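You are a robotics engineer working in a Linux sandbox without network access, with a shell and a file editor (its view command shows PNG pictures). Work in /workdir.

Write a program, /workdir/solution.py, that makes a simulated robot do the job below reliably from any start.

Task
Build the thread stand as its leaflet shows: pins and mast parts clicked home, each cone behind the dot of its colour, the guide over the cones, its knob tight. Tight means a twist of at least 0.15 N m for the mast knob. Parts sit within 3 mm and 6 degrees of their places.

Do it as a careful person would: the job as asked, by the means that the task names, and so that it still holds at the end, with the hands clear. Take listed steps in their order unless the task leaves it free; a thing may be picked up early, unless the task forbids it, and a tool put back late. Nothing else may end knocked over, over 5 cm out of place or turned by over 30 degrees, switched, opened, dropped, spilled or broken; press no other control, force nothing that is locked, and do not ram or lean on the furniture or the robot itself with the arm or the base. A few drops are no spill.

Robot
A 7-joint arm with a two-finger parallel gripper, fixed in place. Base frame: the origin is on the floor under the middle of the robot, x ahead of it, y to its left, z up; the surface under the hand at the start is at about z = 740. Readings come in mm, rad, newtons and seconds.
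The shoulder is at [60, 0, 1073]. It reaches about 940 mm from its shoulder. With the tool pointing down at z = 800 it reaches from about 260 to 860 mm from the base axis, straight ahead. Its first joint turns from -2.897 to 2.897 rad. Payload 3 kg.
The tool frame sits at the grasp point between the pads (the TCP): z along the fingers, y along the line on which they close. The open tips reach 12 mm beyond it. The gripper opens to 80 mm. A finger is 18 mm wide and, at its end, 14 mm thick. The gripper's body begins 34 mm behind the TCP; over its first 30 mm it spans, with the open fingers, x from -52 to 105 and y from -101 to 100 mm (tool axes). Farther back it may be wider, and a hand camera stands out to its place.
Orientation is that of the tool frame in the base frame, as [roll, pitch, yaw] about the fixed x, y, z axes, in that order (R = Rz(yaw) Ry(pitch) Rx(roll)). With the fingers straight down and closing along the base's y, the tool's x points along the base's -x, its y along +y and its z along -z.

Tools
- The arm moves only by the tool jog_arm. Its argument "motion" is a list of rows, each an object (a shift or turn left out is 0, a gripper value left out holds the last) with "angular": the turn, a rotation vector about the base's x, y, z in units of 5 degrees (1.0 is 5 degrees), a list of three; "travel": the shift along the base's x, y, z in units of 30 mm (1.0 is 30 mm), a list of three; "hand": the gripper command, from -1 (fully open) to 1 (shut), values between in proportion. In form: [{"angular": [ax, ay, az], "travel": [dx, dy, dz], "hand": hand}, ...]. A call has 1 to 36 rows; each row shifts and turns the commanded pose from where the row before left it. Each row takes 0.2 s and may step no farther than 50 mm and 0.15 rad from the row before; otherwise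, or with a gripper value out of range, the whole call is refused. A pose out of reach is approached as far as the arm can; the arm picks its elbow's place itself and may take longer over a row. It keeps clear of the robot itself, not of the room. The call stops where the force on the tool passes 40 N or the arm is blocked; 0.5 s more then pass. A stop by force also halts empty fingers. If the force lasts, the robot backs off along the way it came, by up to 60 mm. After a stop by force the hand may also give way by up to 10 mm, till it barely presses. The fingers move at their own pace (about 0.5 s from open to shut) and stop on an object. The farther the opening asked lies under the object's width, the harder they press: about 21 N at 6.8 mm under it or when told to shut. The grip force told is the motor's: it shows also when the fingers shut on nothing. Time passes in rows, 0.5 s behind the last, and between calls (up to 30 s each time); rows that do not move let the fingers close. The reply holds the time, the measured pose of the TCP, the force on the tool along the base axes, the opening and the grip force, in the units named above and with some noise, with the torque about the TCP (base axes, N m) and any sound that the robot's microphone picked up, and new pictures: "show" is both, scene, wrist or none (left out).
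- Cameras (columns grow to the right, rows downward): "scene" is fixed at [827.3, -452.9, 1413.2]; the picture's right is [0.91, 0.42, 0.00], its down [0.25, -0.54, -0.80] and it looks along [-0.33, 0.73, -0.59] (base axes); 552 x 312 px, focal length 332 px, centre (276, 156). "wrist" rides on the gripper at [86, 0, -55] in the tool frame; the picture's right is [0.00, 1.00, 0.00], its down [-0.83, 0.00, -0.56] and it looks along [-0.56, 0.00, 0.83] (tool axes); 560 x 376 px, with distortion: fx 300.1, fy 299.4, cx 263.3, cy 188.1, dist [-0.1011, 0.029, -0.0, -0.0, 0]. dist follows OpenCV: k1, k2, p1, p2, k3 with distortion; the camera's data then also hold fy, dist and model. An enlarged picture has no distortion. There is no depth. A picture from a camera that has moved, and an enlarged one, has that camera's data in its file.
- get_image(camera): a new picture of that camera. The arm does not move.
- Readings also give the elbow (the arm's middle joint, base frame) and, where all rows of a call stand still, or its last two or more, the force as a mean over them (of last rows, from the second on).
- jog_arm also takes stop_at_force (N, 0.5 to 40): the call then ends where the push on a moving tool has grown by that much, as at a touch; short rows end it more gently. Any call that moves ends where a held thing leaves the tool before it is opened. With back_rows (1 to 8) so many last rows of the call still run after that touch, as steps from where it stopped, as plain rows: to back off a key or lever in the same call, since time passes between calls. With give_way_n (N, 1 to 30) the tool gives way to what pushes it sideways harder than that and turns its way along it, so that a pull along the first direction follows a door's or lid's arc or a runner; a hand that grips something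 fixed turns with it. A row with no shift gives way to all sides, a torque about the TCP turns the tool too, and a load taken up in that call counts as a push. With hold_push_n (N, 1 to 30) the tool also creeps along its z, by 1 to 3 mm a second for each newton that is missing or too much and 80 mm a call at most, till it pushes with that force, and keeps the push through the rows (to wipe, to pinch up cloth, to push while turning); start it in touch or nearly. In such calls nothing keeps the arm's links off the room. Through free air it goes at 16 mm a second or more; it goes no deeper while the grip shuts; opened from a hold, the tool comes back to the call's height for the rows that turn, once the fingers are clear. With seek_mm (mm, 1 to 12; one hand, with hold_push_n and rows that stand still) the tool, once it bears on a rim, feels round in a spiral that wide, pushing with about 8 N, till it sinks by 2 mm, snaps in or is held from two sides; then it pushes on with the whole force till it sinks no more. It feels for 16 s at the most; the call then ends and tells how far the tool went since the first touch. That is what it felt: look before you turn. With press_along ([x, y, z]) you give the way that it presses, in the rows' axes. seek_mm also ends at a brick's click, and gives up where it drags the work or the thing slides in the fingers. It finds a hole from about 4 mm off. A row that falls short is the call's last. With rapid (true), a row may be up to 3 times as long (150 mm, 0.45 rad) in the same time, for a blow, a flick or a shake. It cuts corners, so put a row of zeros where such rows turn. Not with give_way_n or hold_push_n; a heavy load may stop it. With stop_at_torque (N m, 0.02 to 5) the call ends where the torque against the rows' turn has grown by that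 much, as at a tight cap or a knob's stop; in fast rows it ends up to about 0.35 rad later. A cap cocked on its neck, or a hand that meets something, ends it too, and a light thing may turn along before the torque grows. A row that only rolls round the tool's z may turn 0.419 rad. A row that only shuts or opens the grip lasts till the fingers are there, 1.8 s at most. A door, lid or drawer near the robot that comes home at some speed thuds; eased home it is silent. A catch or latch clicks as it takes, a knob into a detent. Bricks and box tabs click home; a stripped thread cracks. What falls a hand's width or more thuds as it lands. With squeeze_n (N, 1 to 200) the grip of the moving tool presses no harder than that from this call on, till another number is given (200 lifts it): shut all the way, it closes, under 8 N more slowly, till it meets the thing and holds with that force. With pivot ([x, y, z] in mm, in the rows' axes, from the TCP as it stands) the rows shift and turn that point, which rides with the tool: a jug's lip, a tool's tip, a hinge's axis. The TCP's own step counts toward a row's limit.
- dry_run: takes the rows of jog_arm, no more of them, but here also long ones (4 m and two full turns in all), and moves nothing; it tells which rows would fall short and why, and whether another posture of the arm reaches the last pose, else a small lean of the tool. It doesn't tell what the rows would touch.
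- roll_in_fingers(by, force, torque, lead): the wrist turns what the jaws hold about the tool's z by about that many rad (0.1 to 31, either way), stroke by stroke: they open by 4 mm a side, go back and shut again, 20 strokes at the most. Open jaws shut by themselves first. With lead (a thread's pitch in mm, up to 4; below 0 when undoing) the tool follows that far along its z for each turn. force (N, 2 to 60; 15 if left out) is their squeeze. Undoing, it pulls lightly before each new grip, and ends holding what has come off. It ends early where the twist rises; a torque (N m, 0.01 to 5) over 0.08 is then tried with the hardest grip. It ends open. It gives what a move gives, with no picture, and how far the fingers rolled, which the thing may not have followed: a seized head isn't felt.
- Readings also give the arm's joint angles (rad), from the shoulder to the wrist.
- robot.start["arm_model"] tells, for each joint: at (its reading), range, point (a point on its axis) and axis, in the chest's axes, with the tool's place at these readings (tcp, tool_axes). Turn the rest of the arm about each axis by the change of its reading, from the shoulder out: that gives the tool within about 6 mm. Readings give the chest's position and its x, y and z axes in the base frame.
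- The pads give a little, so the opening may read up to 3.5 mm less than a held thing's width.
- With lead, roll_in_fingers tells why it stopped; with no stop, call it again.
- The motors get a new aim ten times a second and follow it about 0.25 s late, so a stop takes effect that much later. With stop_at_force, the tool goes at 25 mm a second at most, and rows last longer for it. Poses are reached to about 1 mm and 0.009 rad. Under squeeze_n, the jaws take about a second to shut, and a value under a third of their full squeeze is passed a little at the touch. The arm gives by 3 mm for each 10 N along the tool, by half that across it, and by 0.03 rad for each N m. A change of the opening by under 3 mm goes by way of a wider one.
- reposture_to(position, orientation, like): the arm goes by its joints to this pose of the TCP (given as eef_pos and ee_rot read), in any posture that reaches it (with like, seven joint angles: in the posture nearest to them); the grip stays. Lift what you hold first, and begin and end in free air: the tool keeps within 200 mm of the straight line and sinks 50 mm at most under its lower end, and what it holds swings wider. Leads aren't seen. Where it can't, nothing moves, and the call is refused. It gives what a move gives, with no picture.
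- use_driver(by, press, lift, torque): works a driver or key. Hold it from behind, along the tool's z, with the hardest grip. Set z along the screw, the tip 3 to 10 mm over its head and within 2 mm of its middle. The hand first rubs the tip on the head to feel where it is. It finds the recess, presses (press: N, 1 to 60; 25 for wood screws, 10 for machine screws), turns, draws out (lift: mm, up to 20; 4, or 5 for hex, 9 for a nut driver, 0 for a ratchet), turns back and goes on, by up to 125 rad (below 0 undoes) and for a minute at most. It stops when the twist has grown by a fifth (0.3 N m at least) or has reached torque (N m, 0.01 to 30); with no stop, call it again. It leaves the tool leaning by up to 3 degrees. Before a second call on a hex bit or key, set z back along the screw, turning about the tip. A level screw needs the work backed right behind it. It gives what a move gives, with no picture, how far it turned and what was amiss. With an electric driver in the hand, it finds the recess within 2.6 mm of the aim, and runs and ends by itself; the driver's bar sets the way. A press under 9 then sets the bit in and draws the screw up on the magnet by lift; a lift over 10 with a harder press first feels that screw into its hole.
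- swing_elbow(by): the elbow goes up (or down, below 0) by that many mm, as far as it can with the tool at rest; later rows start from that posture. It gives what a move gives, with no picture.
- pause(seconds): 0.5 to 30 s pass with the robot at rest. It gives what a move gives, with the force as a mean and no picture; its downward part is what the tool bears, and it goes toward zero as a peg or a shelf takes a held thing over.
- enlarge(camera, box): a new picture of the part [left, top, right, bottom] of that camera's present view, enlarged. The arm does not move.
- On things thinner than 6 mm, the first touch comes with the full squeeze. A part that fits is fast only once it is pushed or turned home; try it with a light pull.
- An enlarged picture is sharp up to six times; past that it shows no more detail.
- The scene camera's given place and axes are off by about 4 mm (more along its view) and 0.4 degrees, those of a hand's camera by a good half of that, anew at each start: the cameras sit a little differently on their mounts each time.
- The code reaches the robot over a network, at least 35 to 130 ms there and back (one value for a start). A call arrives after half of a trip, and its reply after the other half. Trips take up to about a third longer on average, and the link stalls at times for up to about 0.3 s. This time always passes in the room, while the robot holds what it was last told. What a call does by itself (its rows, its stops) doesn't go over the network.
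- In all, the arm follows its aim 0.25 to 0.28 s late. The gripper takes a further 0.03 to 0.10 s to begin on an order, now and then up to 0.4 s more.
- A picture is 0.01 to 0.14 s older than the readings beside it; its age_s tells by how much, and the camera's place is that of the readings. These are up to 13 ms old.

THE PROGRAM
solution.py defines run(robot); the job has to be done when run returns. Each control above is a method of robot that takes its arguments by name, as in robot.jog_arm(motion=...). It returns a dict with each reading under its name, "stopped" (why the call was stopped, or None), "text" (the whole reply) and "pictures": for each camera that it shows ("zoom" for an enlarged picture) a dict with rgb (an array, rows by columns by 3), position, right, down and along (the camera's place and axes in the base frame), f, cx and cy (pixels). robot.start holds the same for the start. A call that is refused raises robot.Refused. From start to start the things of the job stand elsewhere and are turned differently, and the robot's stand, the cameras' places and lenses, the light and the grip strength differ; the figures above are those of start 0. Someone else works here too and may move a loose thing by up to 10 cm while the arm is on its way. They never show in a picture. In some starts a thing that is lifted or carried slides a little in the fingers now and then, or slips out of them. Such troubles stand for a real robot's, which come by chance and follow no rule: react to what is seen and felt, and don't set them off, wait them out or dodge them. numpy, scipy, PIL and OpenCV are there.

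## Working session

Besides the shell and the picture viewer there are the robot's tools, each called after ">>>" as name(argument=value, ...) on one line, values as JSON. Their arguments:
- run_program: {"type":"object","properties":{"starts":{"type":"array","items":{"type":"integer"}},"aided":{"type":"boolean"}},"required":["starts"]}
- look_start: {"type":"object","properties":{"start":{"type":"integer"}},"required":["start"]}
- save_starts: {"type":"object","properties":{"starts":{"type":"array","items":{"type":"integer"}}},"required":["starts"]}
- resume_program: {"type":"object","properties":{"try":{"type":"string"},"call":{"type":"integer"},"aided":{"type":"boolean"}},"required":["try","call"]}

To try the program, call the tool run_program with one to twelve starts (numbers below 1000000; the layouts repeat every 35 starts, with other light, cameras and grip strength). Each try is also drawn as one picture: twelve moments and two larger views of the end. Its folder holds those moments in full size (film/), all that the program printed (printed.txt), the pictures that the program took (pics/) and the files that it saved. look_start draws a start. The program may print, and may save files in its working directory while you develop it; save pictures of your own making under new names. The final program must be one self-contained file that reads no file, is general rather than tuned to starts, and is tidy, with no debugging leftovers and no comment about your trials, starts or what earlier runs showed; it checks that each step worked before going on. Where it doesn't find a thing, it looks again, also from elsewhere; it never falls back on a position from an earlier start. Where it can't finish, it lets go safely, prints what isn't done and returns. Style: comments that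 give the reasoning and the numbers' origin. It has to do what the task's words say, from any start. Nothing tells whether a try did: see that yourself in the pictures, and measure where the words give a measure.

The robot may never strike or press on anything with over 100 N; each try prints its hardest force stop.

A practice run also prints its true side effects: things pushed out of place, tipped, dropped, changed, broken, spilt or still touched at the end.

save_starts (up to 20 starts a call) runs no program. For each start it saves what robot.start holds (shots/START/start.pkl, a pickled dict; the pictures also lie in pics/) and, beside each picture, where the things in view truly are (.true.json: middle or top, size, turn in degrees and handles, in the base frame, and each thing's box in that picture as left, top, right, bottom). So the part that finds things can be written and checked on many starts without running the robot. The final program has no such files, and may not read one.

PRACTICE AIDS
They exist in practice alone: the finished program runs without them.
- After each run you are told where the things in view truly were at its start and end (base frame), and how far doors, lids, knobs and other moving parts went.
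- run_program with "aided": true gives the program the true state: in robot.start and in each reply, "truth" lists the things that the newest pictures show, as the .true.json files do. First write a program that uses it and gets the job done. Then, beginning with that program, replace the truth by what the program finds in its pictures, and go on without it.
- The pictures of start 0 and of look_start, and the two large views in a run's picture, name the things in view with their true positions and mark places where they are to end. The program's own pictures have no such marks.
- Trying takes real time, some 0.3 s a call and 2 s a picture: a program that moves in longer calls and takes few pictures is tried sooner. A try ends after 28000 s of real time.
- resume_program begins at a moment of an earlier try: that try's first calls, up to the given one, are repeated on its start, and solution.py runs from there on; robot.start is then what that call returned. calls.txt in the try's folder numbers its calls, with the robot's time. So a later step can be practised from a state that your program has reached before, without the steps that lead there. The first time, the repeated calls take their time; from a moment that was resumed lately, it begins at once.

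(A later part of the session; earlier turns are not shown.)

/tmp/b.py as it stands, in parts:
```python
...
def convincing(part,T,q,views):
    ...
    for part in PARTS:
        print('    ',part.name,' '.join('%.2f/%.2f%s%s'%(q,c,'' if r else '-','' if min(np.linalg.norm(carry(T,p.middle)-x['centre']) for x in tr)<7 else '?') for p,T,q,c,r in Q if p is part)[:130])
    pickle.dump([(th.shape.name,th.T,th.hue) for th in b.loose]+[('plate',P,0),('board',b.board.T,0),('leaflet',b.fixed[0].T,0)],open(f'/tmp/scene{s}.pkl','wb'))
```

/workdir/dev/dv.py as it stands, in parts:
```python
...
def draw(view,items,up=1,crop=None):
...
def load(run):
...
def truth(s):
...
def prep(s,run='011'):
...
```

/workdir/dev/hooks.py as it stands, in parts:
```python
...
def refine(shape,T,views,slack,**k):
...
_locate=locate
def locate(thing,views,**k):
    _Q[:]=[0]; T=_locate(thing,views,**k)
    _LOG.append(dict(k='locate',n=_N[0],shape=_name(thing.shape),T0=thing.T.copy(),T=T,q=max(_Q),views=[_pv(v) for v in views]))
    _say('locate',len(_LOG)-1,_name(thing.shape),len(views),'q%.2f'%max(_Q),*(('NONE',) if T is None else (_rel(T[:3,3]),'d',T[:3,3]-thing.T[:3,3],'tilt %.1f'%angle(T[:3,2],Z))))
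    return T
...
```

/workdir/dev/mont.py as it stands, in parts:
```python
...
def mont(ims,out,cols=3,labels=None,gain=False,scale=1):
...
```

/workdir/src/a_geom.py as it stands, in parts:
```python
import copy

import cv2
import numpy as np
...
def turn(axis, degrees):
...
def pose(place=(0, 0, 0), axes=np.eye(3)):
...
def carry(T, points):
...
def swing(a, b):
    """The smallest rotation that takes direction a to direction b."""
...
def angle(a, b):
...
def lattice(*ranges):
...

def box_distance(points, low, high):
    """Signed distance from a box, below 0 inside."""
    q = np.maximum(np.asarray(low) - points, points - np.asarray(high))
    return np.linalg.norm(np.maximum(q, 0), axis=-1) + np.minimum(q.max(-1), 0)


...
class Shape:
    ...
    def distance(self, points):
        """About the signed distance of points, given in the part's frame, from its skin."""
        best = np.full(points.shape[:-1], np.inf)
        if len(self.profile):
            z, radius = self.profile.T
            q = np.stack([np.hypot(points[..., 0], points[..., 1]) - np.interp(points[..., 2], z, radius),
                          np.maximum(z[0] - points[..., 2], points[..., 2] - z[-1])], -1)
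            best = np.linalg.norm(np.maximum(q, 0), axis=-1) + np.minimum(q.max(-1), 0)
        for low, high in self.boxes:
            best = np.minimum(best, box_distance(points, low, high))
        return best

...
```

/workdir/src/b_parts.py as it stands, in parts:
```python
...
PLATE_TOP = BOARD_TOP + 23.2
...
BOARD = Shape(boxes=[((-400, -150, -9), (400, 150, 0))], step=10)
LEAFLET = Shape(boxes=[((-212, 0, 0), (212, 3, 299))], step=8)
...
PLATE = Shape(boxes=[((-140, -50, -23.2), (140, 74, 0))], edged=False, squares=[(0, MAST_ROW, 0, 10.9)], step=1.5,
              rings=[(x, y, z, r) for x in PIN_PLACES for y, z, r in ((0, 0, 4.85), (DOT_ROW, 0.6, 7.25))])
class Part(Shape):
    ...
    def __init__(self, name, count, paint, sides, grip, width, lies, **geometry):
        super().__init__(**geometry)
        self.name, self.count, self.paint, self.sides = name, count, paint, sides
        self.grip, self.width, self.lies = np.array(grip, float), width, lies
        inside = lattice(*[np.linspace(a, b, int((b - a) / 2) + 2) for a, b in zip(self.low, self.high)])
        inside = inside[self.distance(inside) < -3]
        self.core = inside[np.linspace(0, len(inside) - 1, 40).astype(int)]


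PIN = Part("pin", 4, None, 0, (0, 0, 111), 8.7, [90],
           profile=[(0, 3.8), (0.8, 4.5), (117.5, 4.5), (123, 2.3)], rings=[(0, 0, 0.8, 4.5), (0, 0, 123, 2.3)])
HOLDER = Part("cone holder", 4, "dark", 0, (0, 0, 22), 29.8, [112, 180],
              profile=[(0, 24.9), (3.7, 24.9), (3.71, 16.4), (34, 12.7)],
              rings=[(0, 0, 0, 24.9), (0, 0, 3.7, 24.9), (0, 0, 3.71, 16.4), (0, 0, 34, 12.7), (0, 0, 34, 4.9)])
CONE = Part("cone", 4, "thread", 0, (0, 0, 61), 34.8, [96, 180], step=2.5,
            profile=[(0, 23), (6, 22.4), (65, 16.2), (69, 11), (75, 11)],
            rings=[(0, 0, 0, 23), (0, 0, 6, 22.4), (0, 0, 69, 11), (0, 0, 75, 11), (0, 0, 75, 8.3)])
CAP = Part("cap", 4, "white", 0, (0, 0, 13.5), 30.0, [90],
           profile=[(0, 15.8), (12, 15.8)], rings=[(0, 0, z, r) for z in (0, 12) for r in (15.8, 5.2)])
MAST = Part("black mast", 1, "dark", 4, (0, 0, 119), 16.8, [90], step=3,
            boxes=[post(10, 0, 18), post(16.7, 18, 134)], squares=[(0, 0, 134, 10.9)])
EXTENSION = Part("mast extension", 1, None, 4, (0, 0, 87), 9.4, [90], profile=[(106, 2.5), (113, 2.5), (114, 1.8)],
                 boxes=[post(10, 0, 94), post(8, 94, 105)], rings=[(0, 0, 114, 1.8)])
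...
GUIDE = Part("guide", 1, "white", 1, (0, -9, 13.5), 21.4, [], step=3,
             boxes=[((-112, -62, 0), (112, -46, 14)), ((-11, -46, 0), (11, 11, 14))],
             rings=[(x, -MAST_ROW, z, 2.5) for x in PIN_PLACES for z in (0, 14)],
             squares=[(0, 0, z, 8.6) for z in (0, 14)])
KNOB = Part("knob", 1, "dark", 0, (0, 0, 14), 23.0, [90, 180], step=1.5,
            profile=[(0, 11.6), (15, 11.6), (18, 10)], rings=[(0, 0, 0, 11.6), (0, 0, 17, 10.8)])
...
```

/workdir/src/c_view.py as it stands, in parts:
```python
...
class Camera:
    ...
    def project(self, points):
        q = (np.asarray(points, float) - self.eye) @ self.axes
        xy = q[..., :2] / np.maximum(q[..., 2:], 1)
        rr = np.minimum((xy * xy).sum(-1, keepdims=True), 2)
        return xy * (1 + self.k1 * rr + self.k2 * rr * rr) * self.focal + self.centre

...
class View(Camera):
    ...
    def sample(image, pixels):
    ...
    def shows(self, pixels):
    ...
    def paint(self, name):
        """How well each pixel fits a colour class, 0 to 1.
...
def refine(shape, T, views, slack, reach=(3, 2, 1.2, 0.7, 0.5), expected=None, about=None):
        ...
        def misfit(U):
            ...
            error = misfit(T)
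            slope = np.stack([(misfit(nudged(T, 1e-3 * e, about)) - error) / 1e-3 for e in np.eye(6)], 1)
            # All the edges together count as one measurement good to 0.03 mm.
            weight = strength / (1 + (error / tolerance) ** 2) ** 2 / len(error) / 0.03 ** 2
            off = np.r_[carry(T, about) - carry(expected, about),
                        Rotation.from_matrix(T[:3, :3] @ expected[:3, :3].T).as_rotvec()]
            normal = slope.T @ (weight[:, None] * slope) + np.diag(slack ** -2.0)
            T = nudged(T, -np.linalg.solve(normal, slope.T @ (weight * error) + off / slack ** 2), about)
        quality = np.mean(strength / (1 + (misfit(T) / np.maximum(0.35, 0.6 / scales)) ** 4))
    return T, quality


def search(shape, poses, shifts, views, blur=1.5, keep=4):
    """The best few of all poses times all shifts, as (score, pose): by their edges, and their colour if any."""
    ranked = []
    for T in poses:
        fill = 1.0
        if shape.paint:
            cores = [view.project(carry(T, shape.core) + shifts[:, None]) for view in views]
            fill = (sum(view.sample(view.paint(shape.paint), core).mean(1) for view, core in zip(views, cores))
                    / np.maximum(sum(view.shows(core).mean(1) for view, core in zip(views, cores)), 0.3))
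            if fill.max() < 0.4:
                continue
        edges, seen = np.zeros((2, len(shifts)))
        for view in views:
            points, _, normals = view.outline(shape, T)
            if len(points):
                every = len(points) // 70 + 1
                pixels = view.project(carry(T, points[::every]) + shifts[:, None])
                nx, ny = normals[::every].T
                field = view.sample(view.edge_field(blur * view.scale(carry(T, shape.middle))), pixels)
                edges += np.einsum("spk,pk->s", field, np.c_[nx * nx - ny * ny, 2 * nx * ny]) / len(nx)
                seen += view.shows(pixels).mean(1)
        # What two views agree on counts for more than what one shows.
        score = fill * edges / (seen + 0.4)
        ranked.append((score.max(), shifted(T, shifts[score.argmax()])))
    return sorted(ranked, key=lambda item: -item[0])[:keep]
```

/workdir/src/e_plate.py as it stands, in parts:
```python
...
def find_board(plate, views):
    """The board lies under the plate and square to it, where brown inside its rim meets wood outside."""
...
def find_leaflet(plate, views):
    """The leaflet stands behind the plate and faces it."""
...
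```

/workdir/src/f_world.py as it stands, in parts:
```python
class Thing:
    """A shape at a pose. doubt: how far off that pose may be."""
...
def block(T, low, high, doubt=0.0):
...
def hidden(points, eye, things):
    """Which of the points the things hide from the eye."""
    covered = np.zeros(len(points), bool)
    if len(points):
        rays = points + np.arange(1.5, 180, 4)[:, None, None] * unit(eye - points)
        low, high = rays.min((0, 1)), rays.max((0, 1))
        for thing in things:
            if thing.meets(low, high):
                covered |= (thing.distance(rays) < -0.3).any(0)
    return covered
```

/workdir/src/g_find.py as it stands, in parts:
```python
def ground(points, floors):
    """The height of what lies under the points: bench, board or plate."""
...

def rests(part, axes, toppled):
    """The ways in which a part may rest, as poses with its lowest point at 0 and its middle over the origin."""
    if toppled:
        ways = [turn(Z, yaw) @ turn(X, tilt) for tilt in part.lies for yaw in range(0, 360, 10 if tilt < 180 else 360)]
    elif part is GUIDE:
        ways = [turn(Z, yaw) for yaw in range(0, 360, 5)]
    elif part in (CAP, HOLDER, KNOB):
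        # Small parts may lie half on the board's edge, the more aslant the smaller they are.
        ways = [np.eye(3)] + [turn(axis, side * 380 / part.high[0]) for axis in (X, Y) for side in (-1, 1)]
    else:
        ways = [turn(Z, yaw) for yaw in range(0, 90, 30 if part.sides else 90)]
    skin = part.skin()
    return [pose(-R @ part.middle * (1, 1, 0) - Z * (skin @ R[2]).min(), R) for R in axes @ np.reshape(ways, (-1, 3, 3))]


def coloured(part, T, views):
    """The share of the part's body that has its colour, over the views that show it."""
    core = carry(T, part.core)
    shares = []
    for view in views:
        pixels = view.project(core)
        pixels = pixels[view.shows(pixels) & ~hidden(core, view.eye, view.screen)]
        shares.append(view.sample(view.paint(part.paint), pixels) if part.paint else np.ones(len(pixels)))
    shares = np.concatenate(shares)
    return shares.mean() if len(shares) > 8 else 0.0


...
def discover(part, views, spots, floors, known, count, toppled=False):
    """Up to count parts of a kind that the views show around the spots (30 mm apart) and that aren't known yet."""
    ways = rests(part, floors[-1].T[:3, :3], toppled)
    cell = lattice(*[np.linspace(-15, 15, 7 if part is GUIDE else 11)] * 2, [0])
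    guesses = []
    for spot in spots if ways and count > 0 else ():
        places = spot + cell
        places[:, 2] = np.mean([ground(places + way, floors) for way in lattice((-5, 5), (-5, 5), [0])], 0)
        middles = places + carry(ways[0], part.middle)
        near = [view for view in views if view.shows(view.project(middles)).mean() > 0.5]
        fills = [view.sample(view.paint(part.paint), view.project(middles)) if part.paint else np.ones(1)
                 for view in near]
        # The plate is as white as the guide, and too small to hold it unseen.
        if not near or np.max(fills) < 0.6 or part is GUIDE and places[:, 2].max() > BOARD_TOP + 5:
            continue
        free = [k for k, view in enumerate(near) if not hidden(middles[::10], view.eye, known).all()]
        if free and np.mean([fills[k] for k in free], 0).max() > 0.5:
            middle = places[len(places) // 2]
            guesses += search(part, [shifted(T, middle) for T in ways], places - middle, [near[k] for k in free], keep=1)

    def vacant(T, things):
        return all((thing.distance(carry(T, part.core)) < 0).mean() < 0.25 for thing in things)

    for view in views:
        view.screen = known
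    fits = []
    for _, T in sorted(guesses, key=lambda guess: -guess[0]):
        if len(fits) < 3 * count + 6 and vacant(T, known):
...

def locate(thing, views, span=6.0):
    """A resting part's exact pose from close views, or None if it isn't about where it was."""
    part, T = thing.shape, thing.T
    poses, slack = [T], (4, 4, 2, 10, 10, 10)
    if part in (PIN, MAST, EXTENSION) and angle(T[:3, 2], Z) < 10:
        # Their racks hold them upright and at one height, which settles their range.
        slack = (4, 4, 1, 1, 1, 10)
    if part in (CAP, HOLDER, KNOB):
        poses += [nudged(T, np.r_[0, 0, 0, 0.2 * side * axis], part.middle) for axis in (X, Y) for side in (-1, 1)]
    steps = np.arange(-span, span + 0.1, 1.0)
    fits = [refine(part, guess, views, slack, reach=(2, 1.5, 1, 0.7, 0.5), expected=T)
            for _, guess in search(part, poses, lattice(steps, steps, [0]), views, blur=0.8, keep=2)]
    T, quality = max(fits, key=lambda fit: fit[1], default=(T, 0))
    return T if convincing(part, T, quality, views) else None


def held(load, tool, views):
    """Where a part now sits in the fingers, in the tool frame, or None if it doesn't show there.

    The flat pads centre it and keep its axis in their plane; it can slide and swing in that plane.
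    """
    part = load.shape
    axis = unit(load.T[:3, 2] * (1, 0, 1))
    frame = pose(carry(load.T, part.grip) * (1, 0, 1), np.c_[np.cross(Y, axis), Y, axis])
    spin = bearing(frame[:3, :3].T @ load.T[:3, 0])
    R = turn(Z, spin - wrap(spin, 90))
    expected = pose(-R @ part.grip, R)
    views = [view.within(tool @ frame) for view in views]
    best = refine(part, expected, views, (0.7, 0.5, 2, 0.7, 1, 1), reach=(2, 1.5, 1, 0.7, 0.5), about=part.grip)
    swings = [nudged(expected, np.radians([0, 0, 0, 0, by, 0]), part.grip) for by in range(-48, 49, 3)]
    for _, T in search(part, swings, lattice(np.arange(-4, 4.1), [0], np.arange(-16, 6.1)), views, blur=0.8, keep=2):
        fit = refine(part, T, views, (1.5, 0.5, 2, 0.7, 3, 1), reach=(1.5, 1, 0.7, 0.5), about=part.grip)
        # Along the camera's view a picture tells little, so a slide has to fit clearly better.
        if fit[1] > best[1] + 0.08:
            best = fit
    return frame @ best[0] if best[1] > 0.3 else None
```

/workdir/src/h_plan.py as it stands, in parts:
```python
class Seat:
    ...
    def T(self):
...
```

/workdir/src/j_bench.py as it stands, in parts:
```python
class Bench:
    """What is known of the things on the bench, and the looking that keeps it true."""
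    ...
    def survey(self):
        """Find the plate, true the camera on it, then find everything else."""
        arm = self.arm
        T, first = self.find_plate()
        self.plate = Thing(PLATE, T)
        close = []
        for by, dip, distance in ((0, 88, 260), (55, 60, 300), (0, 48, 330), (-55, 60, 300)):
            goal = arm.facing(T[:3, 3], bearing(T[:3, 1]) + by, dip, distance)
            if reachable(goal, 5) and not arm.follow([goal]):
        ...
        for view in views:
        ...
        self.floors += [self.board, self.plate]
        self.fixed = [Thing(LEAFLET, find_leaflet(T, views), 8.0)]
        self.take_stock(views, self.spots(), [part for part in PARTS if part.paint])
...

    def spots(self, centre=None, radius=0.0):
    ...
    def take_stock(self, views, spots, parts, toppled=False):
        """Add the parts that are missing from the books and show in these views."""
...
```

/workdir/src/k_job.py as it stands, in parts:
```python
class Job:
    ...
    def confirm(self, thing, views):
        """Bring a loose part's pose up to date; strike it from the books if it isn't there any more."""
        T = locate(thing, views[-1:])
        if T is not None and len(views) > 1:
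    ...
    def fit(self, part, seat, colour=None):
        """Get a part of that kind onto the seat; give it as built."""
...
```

```bash
cd /workdir; cat > /tmp/c.py <<'E'
exec(open('/workdir/dev/dv.py').read())
P,views,cal=prep(15); I=np.linalg.inv(P)
class A: pass
b=Bench(A()); b.plate=Thing(PLATE,P); b.board=Thing(BOARD,find_board(P,views)); b.floors+=[b.board,b.plate]; b.fixed=[Thing(LEAFLET,find_leaflet(P,views),8)]
_s=search; S=[]
def search(shape,poses,shifts,views,**k):
    r=_s(shape,poses,shifts,views,**k); S.append((carry(I,carry(poses[0],shape.middle)).round().tolist(),len(views),round(float(r[0][0]),2) if r else None)); return r
import cProfile,pstats
pr=cProfile.Profile(); pr.enable()
b.take_stock(views,b.spots(),[GUIDE])
pr.disable(); pstats.Stats(pr).sort_stats('cumtime').print_stats(12)
print(len(S),S)
E
export OMP_NUM_THREADS=1; python3 /tmp/c.py | cut -c1-3000
```

```text
         9095907 function calls in 82.256 seconds

   Ordered by: cumulative time
   List reduced from 198 to 12 due to restriction <12>

   ncalls  tottime  percall  cumtime  percall filename:lineno(function)
        1    0.000    0.000   82.256   82.256 /workdir/src/j_bench.py:118(take_stock)
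        1    0.042    0.042   82.256   82.256 /workdir/src/g_find.py:42(discover)
      138    0.004    0.000   77.922    0.565 /tmp/c.py:6(search)
      138    2.023    0.015   77.916    0.565 /workdir/src/c_view.py:204(search)
    24225    0.858    0.000   63.241    0.003 /workdir/src/c_view.py:129(outline)
    24225    3.435    0.000   58.704    0.002 /workdir/src/a_geom.py:124(edges)
    26685    0.450    0.000   54.324    0.002 /workdir/src/a_geom.py:112(distance)
    60030   11.186    0.000   53.871    0.001 /workdir/src/a_geom.py:61(box_distance)
   531620   44.904    0.000   44.904    0.000 {method 'reduce' of 'numpy.ufunc' objects}
    79400    0.059    0.000   29.626    0.000 {method 'max' of 'numpy.ndarray' objects}


138 [([-420.0, -190.0, -25.0], 2, None), ([-420.0, -160.0, -25.0], 2, None), ([-420.0, -70.0, -25.0], 4, None), ([-420.0, -40.0, -25.0], 4, None), ([-390.0, -190.0, -19.0], 2, None), ([-390.0, -70.0, -17.0], 5, None), ([-390.0, -40.0, -17.0], 5, None), ([-360.0, 230.0, -26.0], 3, 0.02), ([-360.0, 260.0, -26.0], 3, 0.03), ([-360.0, 290.0, -26.0], 3, 0.03), ([-330.0, 20.0, -17.0], 5, None), ([-330.0, 50.0, -17.0], 5, None), ([-330.0, 170.0, -26.0], 5, 0.04), ([-330.0, 200.0, -26.0], 5, 0.09), ([-330.0, 230.0, -26.0], 3, 0.03), ([-330.0, 260.0, -26.0], 3, 0.03), ([-330.0, 290.0, -26.0], 4, 0.04), ([-330.0, 320.0, -26.0], 3, 0.05), ([-300.0, 140.0, -26.0], 5, 0.05), ([-300.0, 170.0, -26.0], 5, 0.06), ([-300.0, 200.0, -26.0], 3, 0.09), ([-300.0, 230.0, -26.0], 4, 0.05), ([-300.0, 260.0, -26.0], 3, 0.04), ([-300.0, 290.0, -26.0], 4, 0.04), ([-300.0, 320.0, -26.0], 4, 0.05), ([-270.0, -190.0, -18.0], 5, None), ([-270.0, -160.0, -16.0], 5, None), ([-270.0, 140.0, -26.0], 5, 0.07), ([-270.0, 170.0, -26.0], 5, 0.06), ([-270.0, 200.0, -26.0], 3, 0.11), ([-270.0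, 230.0, -26.0], 2, 0.05), ([-270.0, 260.0, -26.0], 3, 0.05), ([-270.0, 290.0, -26.0], 4, 0.05), ([-270.0, 320.0, -26.0], 3, 0.05), ([-240.0, -190.0, -18.0], 5, None), ([-240.0, -160.0, -16.0], 5, None), ([-240.0, 140.0, -26.0], 5, 0.08), ([-240.0, 170.0, -26.0], 5, 0.06), ([-240.0, 200.0, -26.0], 2, 0.12), ([-240.0, 230.0, -26.0], 1, 0.07), ([-240.0, 260.0, -26.0], 3, 0.06), ([-240.0, 290.0, -26.0], 2, 0.09), ([-240.0, 320.0, -26.0], 2, 0.11), ([-210.0, 140.0, -26.0], 5, 0.1), ([-210.0, 170.0, -26.0], 5, 0.09), ([-210.0, 200.0, -26.0], 2, 0.14), ([-210.0, 230.0, -26.0], 3, 0.09), ([-210.0, 260.0, -26.0], 2, 0.08), ([-210.0, 290.0, -26.0], 3, 0.06), ([-210.0, 320.0, -26.0], 1, 0.07), ([-180.0, 140.0, -25.0], 5, 0.11), ([-180.0, 170.0, -26.0], 4, 0.09), ([-180.0, 290.0, -26.0], 1, 0.08), ([-180.0, 320.0, -26.0], 2, 0.08), ([-150.0, 140.0, -25.0], 4, 0.14), ([-150.0, 170.0, -25.0], 3, 0.09), ([-150.0, 290.0, -26.0], 1, 0.12), ([-150.0, 320.0, -26.0], 2, 0.07), ([-120.0, -220.0, -25.0], 5, None), ([-120.0, -190.0, -18.0], 5, 0.09), ([-120.0, -160.0, -16.0], 4, 0.01), ([-120.0, 140.0, -25.0], 4, 0.16), ([-120.0, 170.0, -25.0], 3, 0.1), ([-120.0, 260.0, -26.0], 1, 0.08), ([-120.0, 290.0, -26.0], 1, 0.08), ([-120.0, 320.0, -26.0], 2, 0.08), ([-90.0, -220.0, -25.0], 5, 0.03), ([-90.0, -190.0, -18.0], 5, 0.11), ([-90.0, -160.0, -16.0], 4, 0.03), ([-90.0, -130.0, -16.0], 4, 0.11), ([-90.0, 140.0, -25.0], 4, 0.15), ([-90.0, 170.0, -25.0], 4, 0.1), ([-90.0, 230.0, -26.0], 1, 0.11), ([-90.0, 290.0, -26.0], 1, 0.08), ([-90.0, 320.0, -26.0], 3, 0.07), ([-60.0, -160.0, -16.0], 3, 0.05), ([-60.0, -130.0, -16.0], 4, 0.18), ([-60.0, 140.0, -25.0], 5, 0.11), ([-60.0, 170.0, -25.0], 6, 0.14), ([-60.0, 200.0, -25.0], 1, 0.14), ([-60.0, 230.0, -25.0], 3, 0.12), ([-60.0, 260.0, -26.0], 2, 0.08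), ([-60.0, 290.0, -26.0], 2, 0.08), ([-60.0, 320.0, -26.0], 3, 0.08), ([-30.0, -160.0, -16.0], 4, 0.05), ([-30.0, -130.0, -16.0], 4,
```

```bash
cd /workdir; python3 - <<'E'
def sub(f,a,b):
    s=open(f).read(); assert s.count(a)==1,(f,a,s.count(a)); open(f,'w').write(s.replace(a,b))
sub('src/a_geom.py','''    q = np.maximum(np.asarray(low) - points, points - np.asarray(high))
    return np.linalg.norm(np.maximum(q, 0), axis=-1) + np.minimum(q.max(-1), 0)
''','''    return beyond([np.maximum(a - points[..., k], points[..., k] - b) for k, (a, b) in enumerate(zip(low, high))])
''')
sub('src/a_geom.py','''def box_distance(''','''def beyond(gaps):
    """Signed distance from a solid, given how far points lie outside it in square directions."""
    return np.sqrt(sum(np.maximum(gap, 0) ** 2 for gap in gaps)) + np.minimum(functools.reduce(np.maximum, gaps), 0)


def box_distance(''')
sub('src/a_geom.py','''            q = np.stack([np.hypot(points[..., 0], points[..., 1]) - np.interp(points[..., 2], z, radius),
                          np.maximum(z[0] - points[..., 2], points[..., 2] - z[-1])], -1)
            best = np.linalg.norm(np.maximum(q, 0), axis=-1) + np.minimum(q.max(-1), 0)
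''','''            best = beyond([np.hypot(points[..., 0], points[..., 1]) - np.interp(points[..., 2], z, radius),
                           np.maximum(z[0] - points[..., 2], points[..., 2] - z[-1])])
''')
sub('src/a_geom.py','import copy\n','import copy\nimport functools\n')
sub('src/c_view.py','''        rr = np.minimum((xy * xy).sum(-1, keepdims=True), 2)
        return xy''','''        rr = np.minimum(xy[..., :1] ** 2 + xy[..., 1:] ** 2, 2)
        return xy''')
sub('src/f_world.py','np.arange(1.5, 180, 4)[:, None, None]','np.r_[1.5:180:4, 190:300:20][:, None, None]')
sub('src/f_world.py','''        low, high = rays.min((0, 1)), rays.max((0, 1))''','''        low, high = rays[[0, -1]].min((0, 1)), rays[[0, -1]].max((0, 1))''')
sub('src/j_bench.py','self.fixed = [Thing(LEAFLET, find_leaflet(T, views), 8.0)]','''# The leaflet's stand fills the room under its slanted face.
        self.fixed = [block(find_leaflet(T, views), LEAFLET.low, LEAFLET.high + 90 * Y, 8.0)]''')
s=open('/tmp/b.py').read().replace("Thing(LEAFLET,find_leaflet(P,views),8)","block(find_leaflet(P, views), LEAFLET.low, LEAFLET.high + 90 * Y, 8.0)").replace("x in tr)<7 else '?')","x in tr)<7 else '')")
open('/tmp/b.py','w').write(s)
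E
cat > dev/sub.py <<'E'
def sub(f,a,b):
    f='/workdir/src/'+f if '/' not in f else f
    s=open(f).read(); assert s.count(a)==1,(f,a,s.count(a)); open(f,'w').write(s.replace(a,b))
def cut(f,a,b,new):
    f='/workdir/src/'+f if '/' not in f else f
    s=open(f).read(); i=s.index(a); j=s.index(b,i+1) if b else len(s); open(f,'w').write(s[:i]+new+s[j:])
E
cat > /tmp/c.py <<'E'
exec(open('/workdir/dev/dv.py').read())
ims=[]
for s in (15,17):
    P,views,cal=prep(s); I=np.linalg.inv(P)
    class A: pass
    b=Bench(A()); b.plate=Thing(PLATE,P); b.board=Thing(BOARD,find_board(P,views)); b.floors+=[b.board,b.plate]; b.fixed=[block(find_leaflet(P, views), LEAFLET.low, LEAFLET.high + 90 * Y, 8.0)]
    t=time.time(); b.take_stock(views,b.spots(),[GUIDE]); print(time.time()-t)
    b.take_stock(views,b.spots(),[CONE,HOLDER,CAP])
    print([(t.shape.name,carry(I,t.middle).round().tolist(),round(angle(t.T[:3,2],Z))) for t in b.loose if t.shape in (CAP,HOLDER)])
    print([(x['name'],carry(I,x['centre']).round().tolist(),x.get('turn')) for x in truth(s) if 'cap' in x['name'] or 'holder' in x['name']])
    ims+=[draw(views[k],[(t.shape,t.T) for t in b.loose],2) for k in (1,7)]
mont(ims,'/workdir/pics/a.png',2,list('abcd'),scale=.8)
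E
export OMP_NUM_THREADS=1; python3 /tmp/c.py
```

```text
19.060121297836304
[('cone holder', [307.0, -176.0, -6.0], 0), ('cone holder', [387.0, -26.0, -6.0], 1), ('cone holder', [279.0, -80.0, -6.0], 1), ('cone holder', [400.0, -192.0, -10.0], 4), ('cap', [-261.0, -169.0, -18.0], 1), ('cap', [-95.0, -200.0, -20.0], 27), ('cap', [-404.0, -179.0, -20.0], 9), ('cap', [85.0, 336.0, -26.0], 32)]
[('cone holder', [280.0, -80.0, -6.0], None), ('spool cap', [-403.0, -54.0, -20.0], None), ('cone holder', [404.0, -194.0, -7.0], None), ('spool cap', [-260.0, -169.0, -17.0], None), ('cone holder', [307.0, -175.0, -6.0], None), ('spool cap', [-94.0, -200.0, -20.0], None), ('cone holder', [388.0, -25.0, -6.0], None), ('spool cap', [-403.0, -178.0, -18.0], None)]
17.142191410064697
[('cone holder', [214.0, -49.0, -6.0], 0), ('cone holder', [480.0, 68.0, -15.0], 2), ('cone holder', [327.0, -79.0, -6.0], 1), ('cone holder', [370.0, -174.0, -2.0], 14), ('cap', [-136.0, -134.0, -18.0], 0), ('cap', [-396.0, -185.0, -17.0], 2), ('cap', [-21.0, 113.0, -20.0], 31), ('cap', [-407.0, -119.0, -21.0], 14)]
[('cone holder', [375.0, -175.0, -5.0], None), ('spool cap', [-404.0, -119.0, -20.0], None), ('cone holder', [215.0, -49.0, -6.0], None), ('spool cap', [-20.0, 113.0, -19.0], None), ('cone holder', [328.0, -80.0, -6.0], None), ('spool cap', [-135.0, -134.0, -17.0], None), ('cone holder', [482.0, 68.0, -14.0], None), ('spool cap', [-395.0, -185.0, -18.0], None)]
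```

View /workdir/pics/a.png

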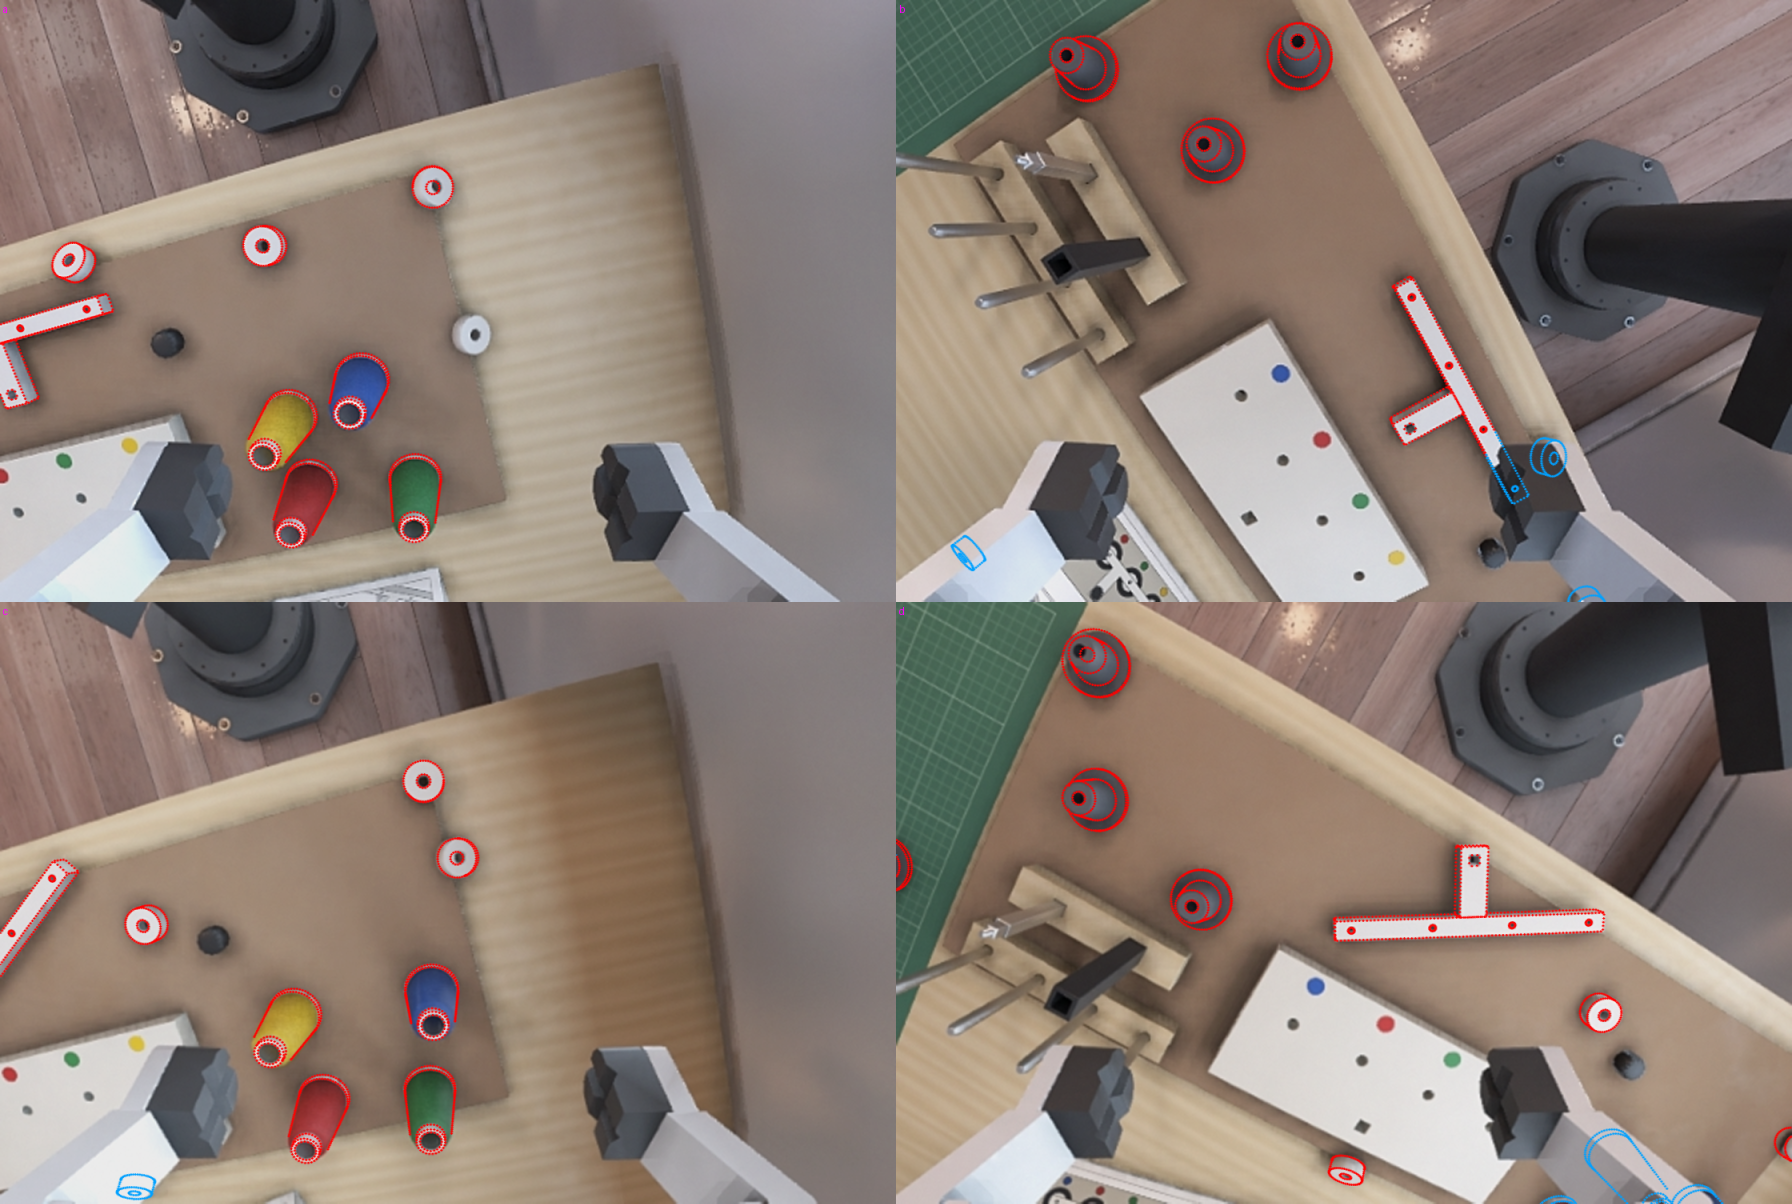

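```bash
cd /workdir; python3 - <<'E'
exec(open('dev/sub.py').read())
sub('c_view.py','''def search(shape, poses, shifts, views, blur=1.5, keep=4):
    """The best few of all poses times all shifts, as (score, pose): by their edges, and their colour if any."""
    ranked = []
    for T in poses:
        fill = 1.0
''','''def search(shape, poses, shifts, views, blur=1.5, keep=4, floors=()):
    """The best few of all poses times all shifts, as (score, pose): by their edges, and their colour if any.

    With floors, each of these is first set down on what lies under it.
    """
    ranked = []
    for T in poses:
        if floors:
            hull = carry(T, shape.hull) + shifts[:, None]
            shifts = shifts + Z * (ground(hull, floors) - hull[..., 2]).max(1, keepdims=True)
        fill = 1.0
''')
sub('c_view.py','''        quality = np.mean(strength / (1 + (misfit(T) / np.maximum(0.35, 0.6 / scales)) ** 4))''',
'''        # A handful of points fits anything.
        quality = np.sum(strength / (1 + (misfit(T) / np.maximum(0.35, 0.6 / scales)) ** 4)) / (len(strength) + 6)''')
sub('b_parts.py','''        self.core = inside[np.linspace(0, len(inside) - 1, 40).astype(int)]
''','''        self.core = inside[np.linspace(0, len(inside) - 1, 40).astype(int)]
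        self.hull = self.creases[::len(self.creases) // 50 + 1, :3]
''')
cut('g_find.py','def rests(','def coloured(','''def leanings(part, T, floors):
    """A small part may lie half on an edge of the board, which is 9 thick: the tilts that this allows at T."""
    if part not in (CAP, HOLDER, KNOB):
        return []
    downhill = lattice((-1, 0, 1), (-1, 0, 1), [0]) @ floors[-1].T[:3, :3].T
    heights = ground(T[:3, 3] + downhill * (part.high[0] + 15), floors)
    slope = -(heights - heights.mean()) @ downhill
    if np.ptp(heights) < 1:
        return []
    return [turn(np.cross(Z, way), np.degrees(np.arcsin(9 / (share * part.high[0]))))
            for way in downhill if way.any() and angle(way, slope) < 50 for share in (1.0, 1.35, 2.0)]


def rests(part, axes, toppled):
    """The ways in which a part may rest on level ground."""
    if toppled:
        ways = [turn(Z, yaw) @ turn(X, tilt) for tilt in part.lies for yaw in range(0, 360, 10 if tilt < 180 else 360)]
    elif part is GUIDE:
        ways = [turn(Z, yaw) for yaw in range(0, 360, 5)]
    else:
        ways = [turn(Z, yaw) for yaw in range(0, 90, 30 if part.sides else 90)]
    return [axes @ R for R in ways]


def centred(part, middle, ways):
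    return [pose(middle - R @ part.middle, R) for R in ways]


''')
cut('g_find.py','    guesses = []\n','    def vacant','''    guesses = []
    for spot in spots if ways and count > 0 else ():
        middles = spot + cell
        middles[:, 2] = ground(middles, floors) + (carry(pose(axes=ways[0]), part.middle - part.hull)[:, 2]).max()
        near = [view for view in views if view.shows(view.project(middles)).mean() > 0.5]
        fills = [view.sample(view.paint(part.paint), view.project(middles)) if part.paint else np.ones(1)
                 for view in near]
        # The plate is as white as the guide, and too small to hold it unseen.
        if not near or np.max(fills) < 0.6 or part is GUIDE and middles[:, 2].max() > PLATE_TOP:
            continue
        free = [k for k, view in enumerate(near) if not hidden(middles[::10], view.eye, known).all()]
        if free and np.mean([fills[k] for k in free], 0).max() > 0.5:
            poses = centred(part, spot, ways + ([] if toppled else leanings(part, pose(spot), floors)))
            guesses += search(part, poses, cell, [near[k] for k in free], keep=1, floors=floors)

''')
cut('g_find.py','def locate(','def held(','''def locate(thing, views, floors=(), span=6.0):
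    """A part's exact pose from close views, or None if it isn't about where it was."""
    part, T = thing.shape, thing.T
    slack = (4, 4, 2, 10, 10, 10)
    if part in (PIN, MAST, EXTENSION) and angle(T[:3, 2], Z) < 10:
        # Their racks hold them upright and at one height, which settles their range.
        slack = (4, 4, 1, 1, 1, 10)
    steps = np.arange(-span, span + 0.1, 1.0)
    shifts = lattice(steps, steps, [0])
    guesses = search(part, [T], shifts, views, blur=0.8)
    if floors and angle(T[:3, 2], Z) < 45:
        ways = [swing(T[:3, 2], Z) @ T[:3, :3]] + leanings(part, T, floors)
        guesses += search(part, centred(part, thing.middle, ways), shifts, views, blur=0.8, keep=2, floors=floors)
    fits = [refine(part, guess, views, slack, reach=(2, 1.5, 1, 0.7, 0.5)) for _, guess in guesses]
    T, quality = max(fits, key=lambda fit: fit[1], default=(T, 0))
    return T if convincing(part, T, quality, views) else None


''')
sub('k_job.py','T = locate(thing, views[-1:])','T = locate(thing, views[-1:], self.bench.floors)')
sub('dev/hooks.py','def locate(thing,views,**k):\n    _Q[:]=[0]; T=_locate(thing,views,**k)','def locate(thing,views,*a,**k):\n    _Q[:]=[0]; T=_locate(thing,views,*a,**k)')
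E
export OMP_NUM_THREADS=1; (python3 /tmp/b.py 15 2 4 5 7 9 > /tmp/o1 2>&1 & python3 /tmp/b.py 10 17 11 13 16 19 >/tmp/o2 2>&1; wait); grep -v -e '^  *guide' -e '^  *cone 0' -e '^  *knob' -e 'black mast 0' /tmp/o1 /tmp/o2 -h
```

```text
15  guide:0(21s) cone:0(2s) k mast:0(2s) holder:0(5s) cap:1(7s) knob:0(3s) pin:0(5s) ension:0(12s) [('spool cap', 105)]
     cone holder 0.70/0.97 0.67/0.99 0.66/1.00 0.66/1.00
     cap 0.80/0.88 0.79/0.88 0.77/0.89 0.30/1.00- 0.28/0.90- 0.28/0.98- 0.27/0.84- 0.25/0.92- 0.25/0.86- 0.19/0.96- 0.18/0.95- 0.18/0.99- 0
     pin 0.72/1.00 0.70/1.00 0.68/1.00 0.64/1.00
     mast extension 0.48/1.00
2  guide:0(21s) cone:0(2s) k mast:0(2s) holder:0(4s) cap:0(6s) knob:0(2s) pin:0(4s) ension:1(12s) [('spool pin', 49)]
     cone holder 0.67/1.00 0.62/0.99 0.56/1.00 0.54/1.00
     cap 0.80/0.86 0.79/0.88 0.77/0.92 0.76/0.91
     pin 0.67/1.00 0.66/1.00 0.61/1.00 0.61/1.00
     mast extension 0.32/1.00- 0.30/1.00- 0.30/1.00- 0.28/1.00- 0.25/1.00- 0.16/1.00- 0.16/1.00- 0.16/1.00- 0.15/1.00-
4  guide:0(19s) cone:0(2s) k mast:0(1s) holder:0(3s) cap:0(6s) knob:0(2s) pin:0(5s) ension:1(12s) []
     cone holder 0.66/1.00 0.64/1.00 0.63/1.00 0.57/1.00
     cap 0.81/0.90 0.75/0.87 0.74/0.86 0.73/0.86
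     pin 0.63/1.00 0.59/1.00 0.58/1.00 0.53/1.00
     mast extension 0.41/1.00- 0.40/1.00- 0.38/1.00- 0.33/1.00- 0.30/1.00- 0.29/1.00- 0.27/1.00- 0.21/1.00- 0.17/1.00-
5  guide:0(17s) cone:0(2s) k mast:0(2s) holder:0(4s) cap:0(7s) knob:0(2s) pin:0(5s) ension:1(12s) []
     cone holder 0.67/1.00 0.66/0.99 0.63/1.00 0.62/1.00
     cap 0.78/0.90 0.78/0.87 0.75/0.91 0.74/0.85
     pin 0.63/1.00 0.62/1.00 0.59/1.00 0.58/1.00
     mast extension 0.40/1.00- 0.39/1.00- 0.37/1.00- 0.33/1.00- 0.30/1.00- 0.25/1.00- 0.24/1.00- 0.23/1.00- 0.22/1.00-
7  guide:0(21s) cone:0(2s) k mast:0(2s) holder:1(4s) cap:0(6s) knob:0(3s) pin:0(5s) ension:1(11s) [('cone holder', 77), ('spool pin', 50)]
     cone holder 0.64/1.00 0.60/0.99 0.59/1.00 0.41/0.99- 0.40/1.00- 0.36/1.00- 0.24/0.94- 0.21/0.71- 0.12/0.71-
     cap 0.82/0.84 0.78/0.90 0.77/0.88 0.71/0.84
     pin 0.64/1.00 0.63/1.00 0.55/1.00 0.42/1.00
     mast extension 0.34/1.00- 0.30/1.00- 0.25/1.00- 0.25/1.00- 0.22/1.00- 0.21/1.00- 0.19/1.00- 0.18/1.00- 0.16/1.00-
9  guide:0(18s) cone:0(2s) k mast:0(2s) holder:0(4s) cap:0(7s) knob:0(2s) pin:0(5s) ension:0(12s) []
     cone holder 0.72/1.00 0.68/0.94 0.68/1.00 0.67/1.00
     cap 0.81/0.85 0.77/0.91 0.77/0.87 0.72/0.94
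     pin 0.89/0.00- 0.66/1.00 0.64/1.00 0.64/1.00 0.60/1.00
     mast extension 0.85/0.00- 0.83/0.00- 0.47/1.00
10  guide:0(18s) cone:0(2s) k mast:0(2s) holder:0(5s) cap:0(7s) knob:0(3s) pin:0(5s) ension:1(11s) []
     cone holder 0.65/1.00 0.65/1.00 0.63/1.00 0.63/0.99
     cap 0.78/0.86 0.74/0.88 0.64/0.83 0.53/0.90
     pin 0.64/1.00 0.63/1.00 0.59/1.00 0.54/1.00
     mast extension 0.42/1.00- 0.31/1.00- 0.29/1.00- 0.29/1.00- 0.26/1.00- 0.24/1.00- 0.21/1.00- 0.20/1.00- 0.15/1.00-
17  guide:0(18s) cone:0(2s) k mast:0(2s) holder:1(4s) cap:0(7s) knob:0(2s) pin:0(5s) ension:0(12s) [('cone holder', 107)]
     cone holder 0.65/0.99 0.64/1.00 0.62/0.99 0.40/0.95- 0.38/0.94- 0.32/1.00- 0.23/0.95- 0.13/0.66- 0.11/0.70- 0.10/0.55-
     cap 0.78/0.85 0.78/0.88 0.74/0.90 0.72/0.90
     pin 0.68/1.00 0.68/1.00 0.59/1.00 0.59/1.00
     mast extension 0.49/1.00
11  guide:0(15s) cone:0(2s) k mast:0(1s) holder:0(4s) cap:0(6s) knob:0(2s) pin:0(5s) ension:1(12s) []
     cone holder 0.59/1.00 0.59/1.00 0.53/1.00 0.52/0.85
     cap 0.71/0.89 0.70/0.91 0.70/0.91 0.67/0.92
     pin 0.58/1.00 0.58/1.00 0.54/1.00 0.54/1.00
     mast extension 0.40/1.00- 0.40/1.00- 0.38/1.00- 0.37/1.00- 0.37/1.00- 0.34/1.00- 0.31/1.00- 0.29/1.00- 0.19/1.00-
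13  guide:0(15s) cone:0(2s) k mast:0(2s) holder:0(4s) cap:0(7s) knob:0(2s) pin:0(5s) ension:1(12s) []
     cone holder 0.70/1.00 0.63/1.00 0.62/0.95 0.60/1.00
     cap 0.80/0.82 0.79/0.87 0.76/0.86 0.73/0.88
     pin 0.63/1.00 0.61/1.00 0.59/1.00 0.57/1.00
     mast extension 0.31/1.00- 0.21/1.00- 0.18/1.00- 0.17/1.00- 0.16/1.00- 0.16/1.00- 0.15/1.00- 0.12/1.00-
16  guide:0(21s) cone:0(2s) k mast:0(2s) holder:0(3s) cap:0(5s) knob:0(2s) pin:0(5s) ension:1(11s) []
     cone holder 0.63/0.93 0.61/1.00 0.60/0.94 0.60/1.00
     cap 0.81/0.93 0.79/0.91 0.76/0.89 0.72/0.89
     pin 0.61/1.00 0.60/1.00 0.60/1.00 0.48/1.00
     mast extension 0.32/1.00- 0.31/1.00- 0.31/1.00- 0.28/1.00- 0.25/1.00- 0.23/1.00- 0.23/1.00- 0.19/1.00- 0.16/1.00-
19  guide:0(20s) cone:0(2s) k mast:0(2s) holder:0(4s) cap:0(6s) knob:0(2s) pin:0(5s) ension:0(12s) [('spool pin', 51)]
     cone holder 0.64/1.00 0.63/1.00 0.62/1.00 0.62/1.00
     cap 0.82/0.87 0.80/0.88 0.78/0.88 0.71/0.91
     pin 0.65/1.00 0.63/1.00 0.62/1.00 0.62/1.00
     mast extension 0.52/1.00
```

```bash
cd /workdir; cat > /tmp/c.py <<'E'
exec(open('/workdir/dev/dv.py').read())
for s in (2,7,19):
    sc=pickle.load(open(f'/tmp/scene{s}.pkl','rb')); I=np.linalg.inv([T for n,T,h in sc if n=='plate'][0])
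    print(s,[(n[:4],(I@T)[:3,3].round().tolist(),round(angle(T[:3,2],Z))) for n,T,h in sc if n in('pin','mast extension','black mast')])
    print('  ',[(x['name'][-3:],carry(I,x['centre']).round().tolist()) for x in truth(s) if 'pin' in x['name'] or 'mast' in x['name']])
ims=[]
for s,part,at in ((15,CAP,(-403,-54,-20)),(17,HOLDER,(375,-175,-5)),(7,HOLDER,None)):
    P,views,cal=prep(s); I=np.linalg.inv(P)
    class A: pass
    b=Bench(A()); b.plate=Thing(PLATE,P); b.board=Thing(BOARD,find_board(P,views)); b.floors+=[b.board,b.plate]
    if at is None:
        sc=pickle.load(open(f'/tmp/scene{s}.pkl','rb'))
        at=max((x['centre'] for x in truth(s) if 'holder' in x['name']),key=lambda c:min(np.linalg.norm(T[:3,3]-c) for n,T,h in sc)); at=carry(I,at)
    c=carry(P,at); print(s,at,(I@b.board.T)[:3,3])
    poses=centred(part,c,rests(part,P[:3,:3],False)+leanings(part,pose(c),b.floors))
    g=search(part,poses,lattice(*[np.arange(-6,7,2.)]*2,[0]),views,keep=3,floors=b.floors)
    for sc_,T in g:
        U,q=refine(part,T,views,(4,4,2,10,10,10),reach=(3,2,1.5,1)); print('   %.2f'%sc_,carry(I,carry(T,part.middle)),round(angle(T[:3,2],Z)),'->',carry(I,carry(U,part.middle)),round(angle(U[:3,2],Z)),'%.2f'%q)
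    U,q=refine(part,g[0][1],views,(4,4,2,10,10,10),reach=(3,2,1.5,1))
    k=0
    for v in views:
        p=v.project(c)
        if (p>25).all() and (p<v.size-25).all() and k<4:
            im=draw(v,[(part,U)],5); x,y=(p*5).astype(int); ims.append(im[y-125:y+125,x-125:x+125]); k+=1
    ims+=[np.zeros((250,250,3),np.uint8)]*(4-k)
mont(ims,'/workdir/pics/a.png',4,['']*12,scale=1)
E
export OMP_NUM_THREADS=1; python3 /tmp/c.py
```

```text
2 [('blac', [240.0, 10.0, -20.0], 0), ('pin', [250.0, 8.0, -25.0], 0), ('pin', [250.0, 75.0, -23.0], 0), ('pin', [200.0, 75.0, -23.0], 0), ('pin', [350.0, 75.0, -23.0], 0)]
   [('pin', [199.0, 76.0, 38.0]), ('pin', [249.0, 76.0, 38.0]), ('pin', [299.0, 75.0, 38.0]), ('pin', [349.0, 76.0, 38.0])]
7 [('blac', [240.0, 10.0, -20.0], 0), ('pin', [251.0, 75.0, -22.0], 0), ('pin', [350.0, 75.0, -22.0], 0), ('pin', [200.0, 74.0, -23.0], 0), ('pin', [240.0, 27.0, -22.0], 0)]
   [('pin', [200.0, 75.0, 38.0]), ('pin', [250.0, 75.0, 38.0]), ('pin', [300.0, 75.0, 38.0])]
19 [('blac', [240.0, 10.0, -20.0], 0), ('pin', [253.0, 9.0, -27.0], 0), ('pin', [300.0, 75.0, -23.0], 0), ('pin', [250.0, 75.0, -23.0], 0), ('pin', [200.0, 75.0, -23.0], 0), ('mast', [310.0, 10.0, -23.0], 0)]
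   [('pin', [201.0, 75.0, 38.0]), ('pin', [251.0, 75.0, 38.0]), ('pin', [301.0, 75.0, 38.0]), ('pin', [351.0, 75.0, 38.0])]
15 (-403, -54, -20) [  0.43 -42.84 -23.39]
   0.46 [-404.42  -55.41  -18.66] 35 -> [-404.48  -54.51  -19.2 ] 32 0.74
   0.43 [-405.83  -54.    -20.41] 25 -> [-404.5   -54.51  -19.24] 32 0.75
   0.42 [-405.83  -54.    -19.58] 17 -> [-404.52  -54.51  -19.23] 32 0.75
17 (375, -175, -5) [  0.64 -42.93 -23.33]
   0.51 [ 373.59 -173.59   -5.58] 0 -> [ 373.83 -174.15   -5.66] 1 0.66
   0.36 [ 372.17 -175.     -3.13] 10 -> [ 373.82 -174.47   -5.63] 2 0.64
   0.33 [ 370.75 -170.75   -1.44] 10 -> [ 372.37 -171.45   -3.2 ] 7 0.32
7 [167.07 124.23  -9.95] [  0.43 -42.9  -23.51]
   0.50 [167.07 124.23  -9.01] 16 -> [167.28 124.25 -10.21] 14 0.58
   0.49 [167.07 124.23  -9.2 ] 10 -> [167.28 124.18 -10.18] 14 0.57
   0.43 [165.65 122.82  -7.49] 10 -> [166.55 123.34 -10.08] 11 0.53
```

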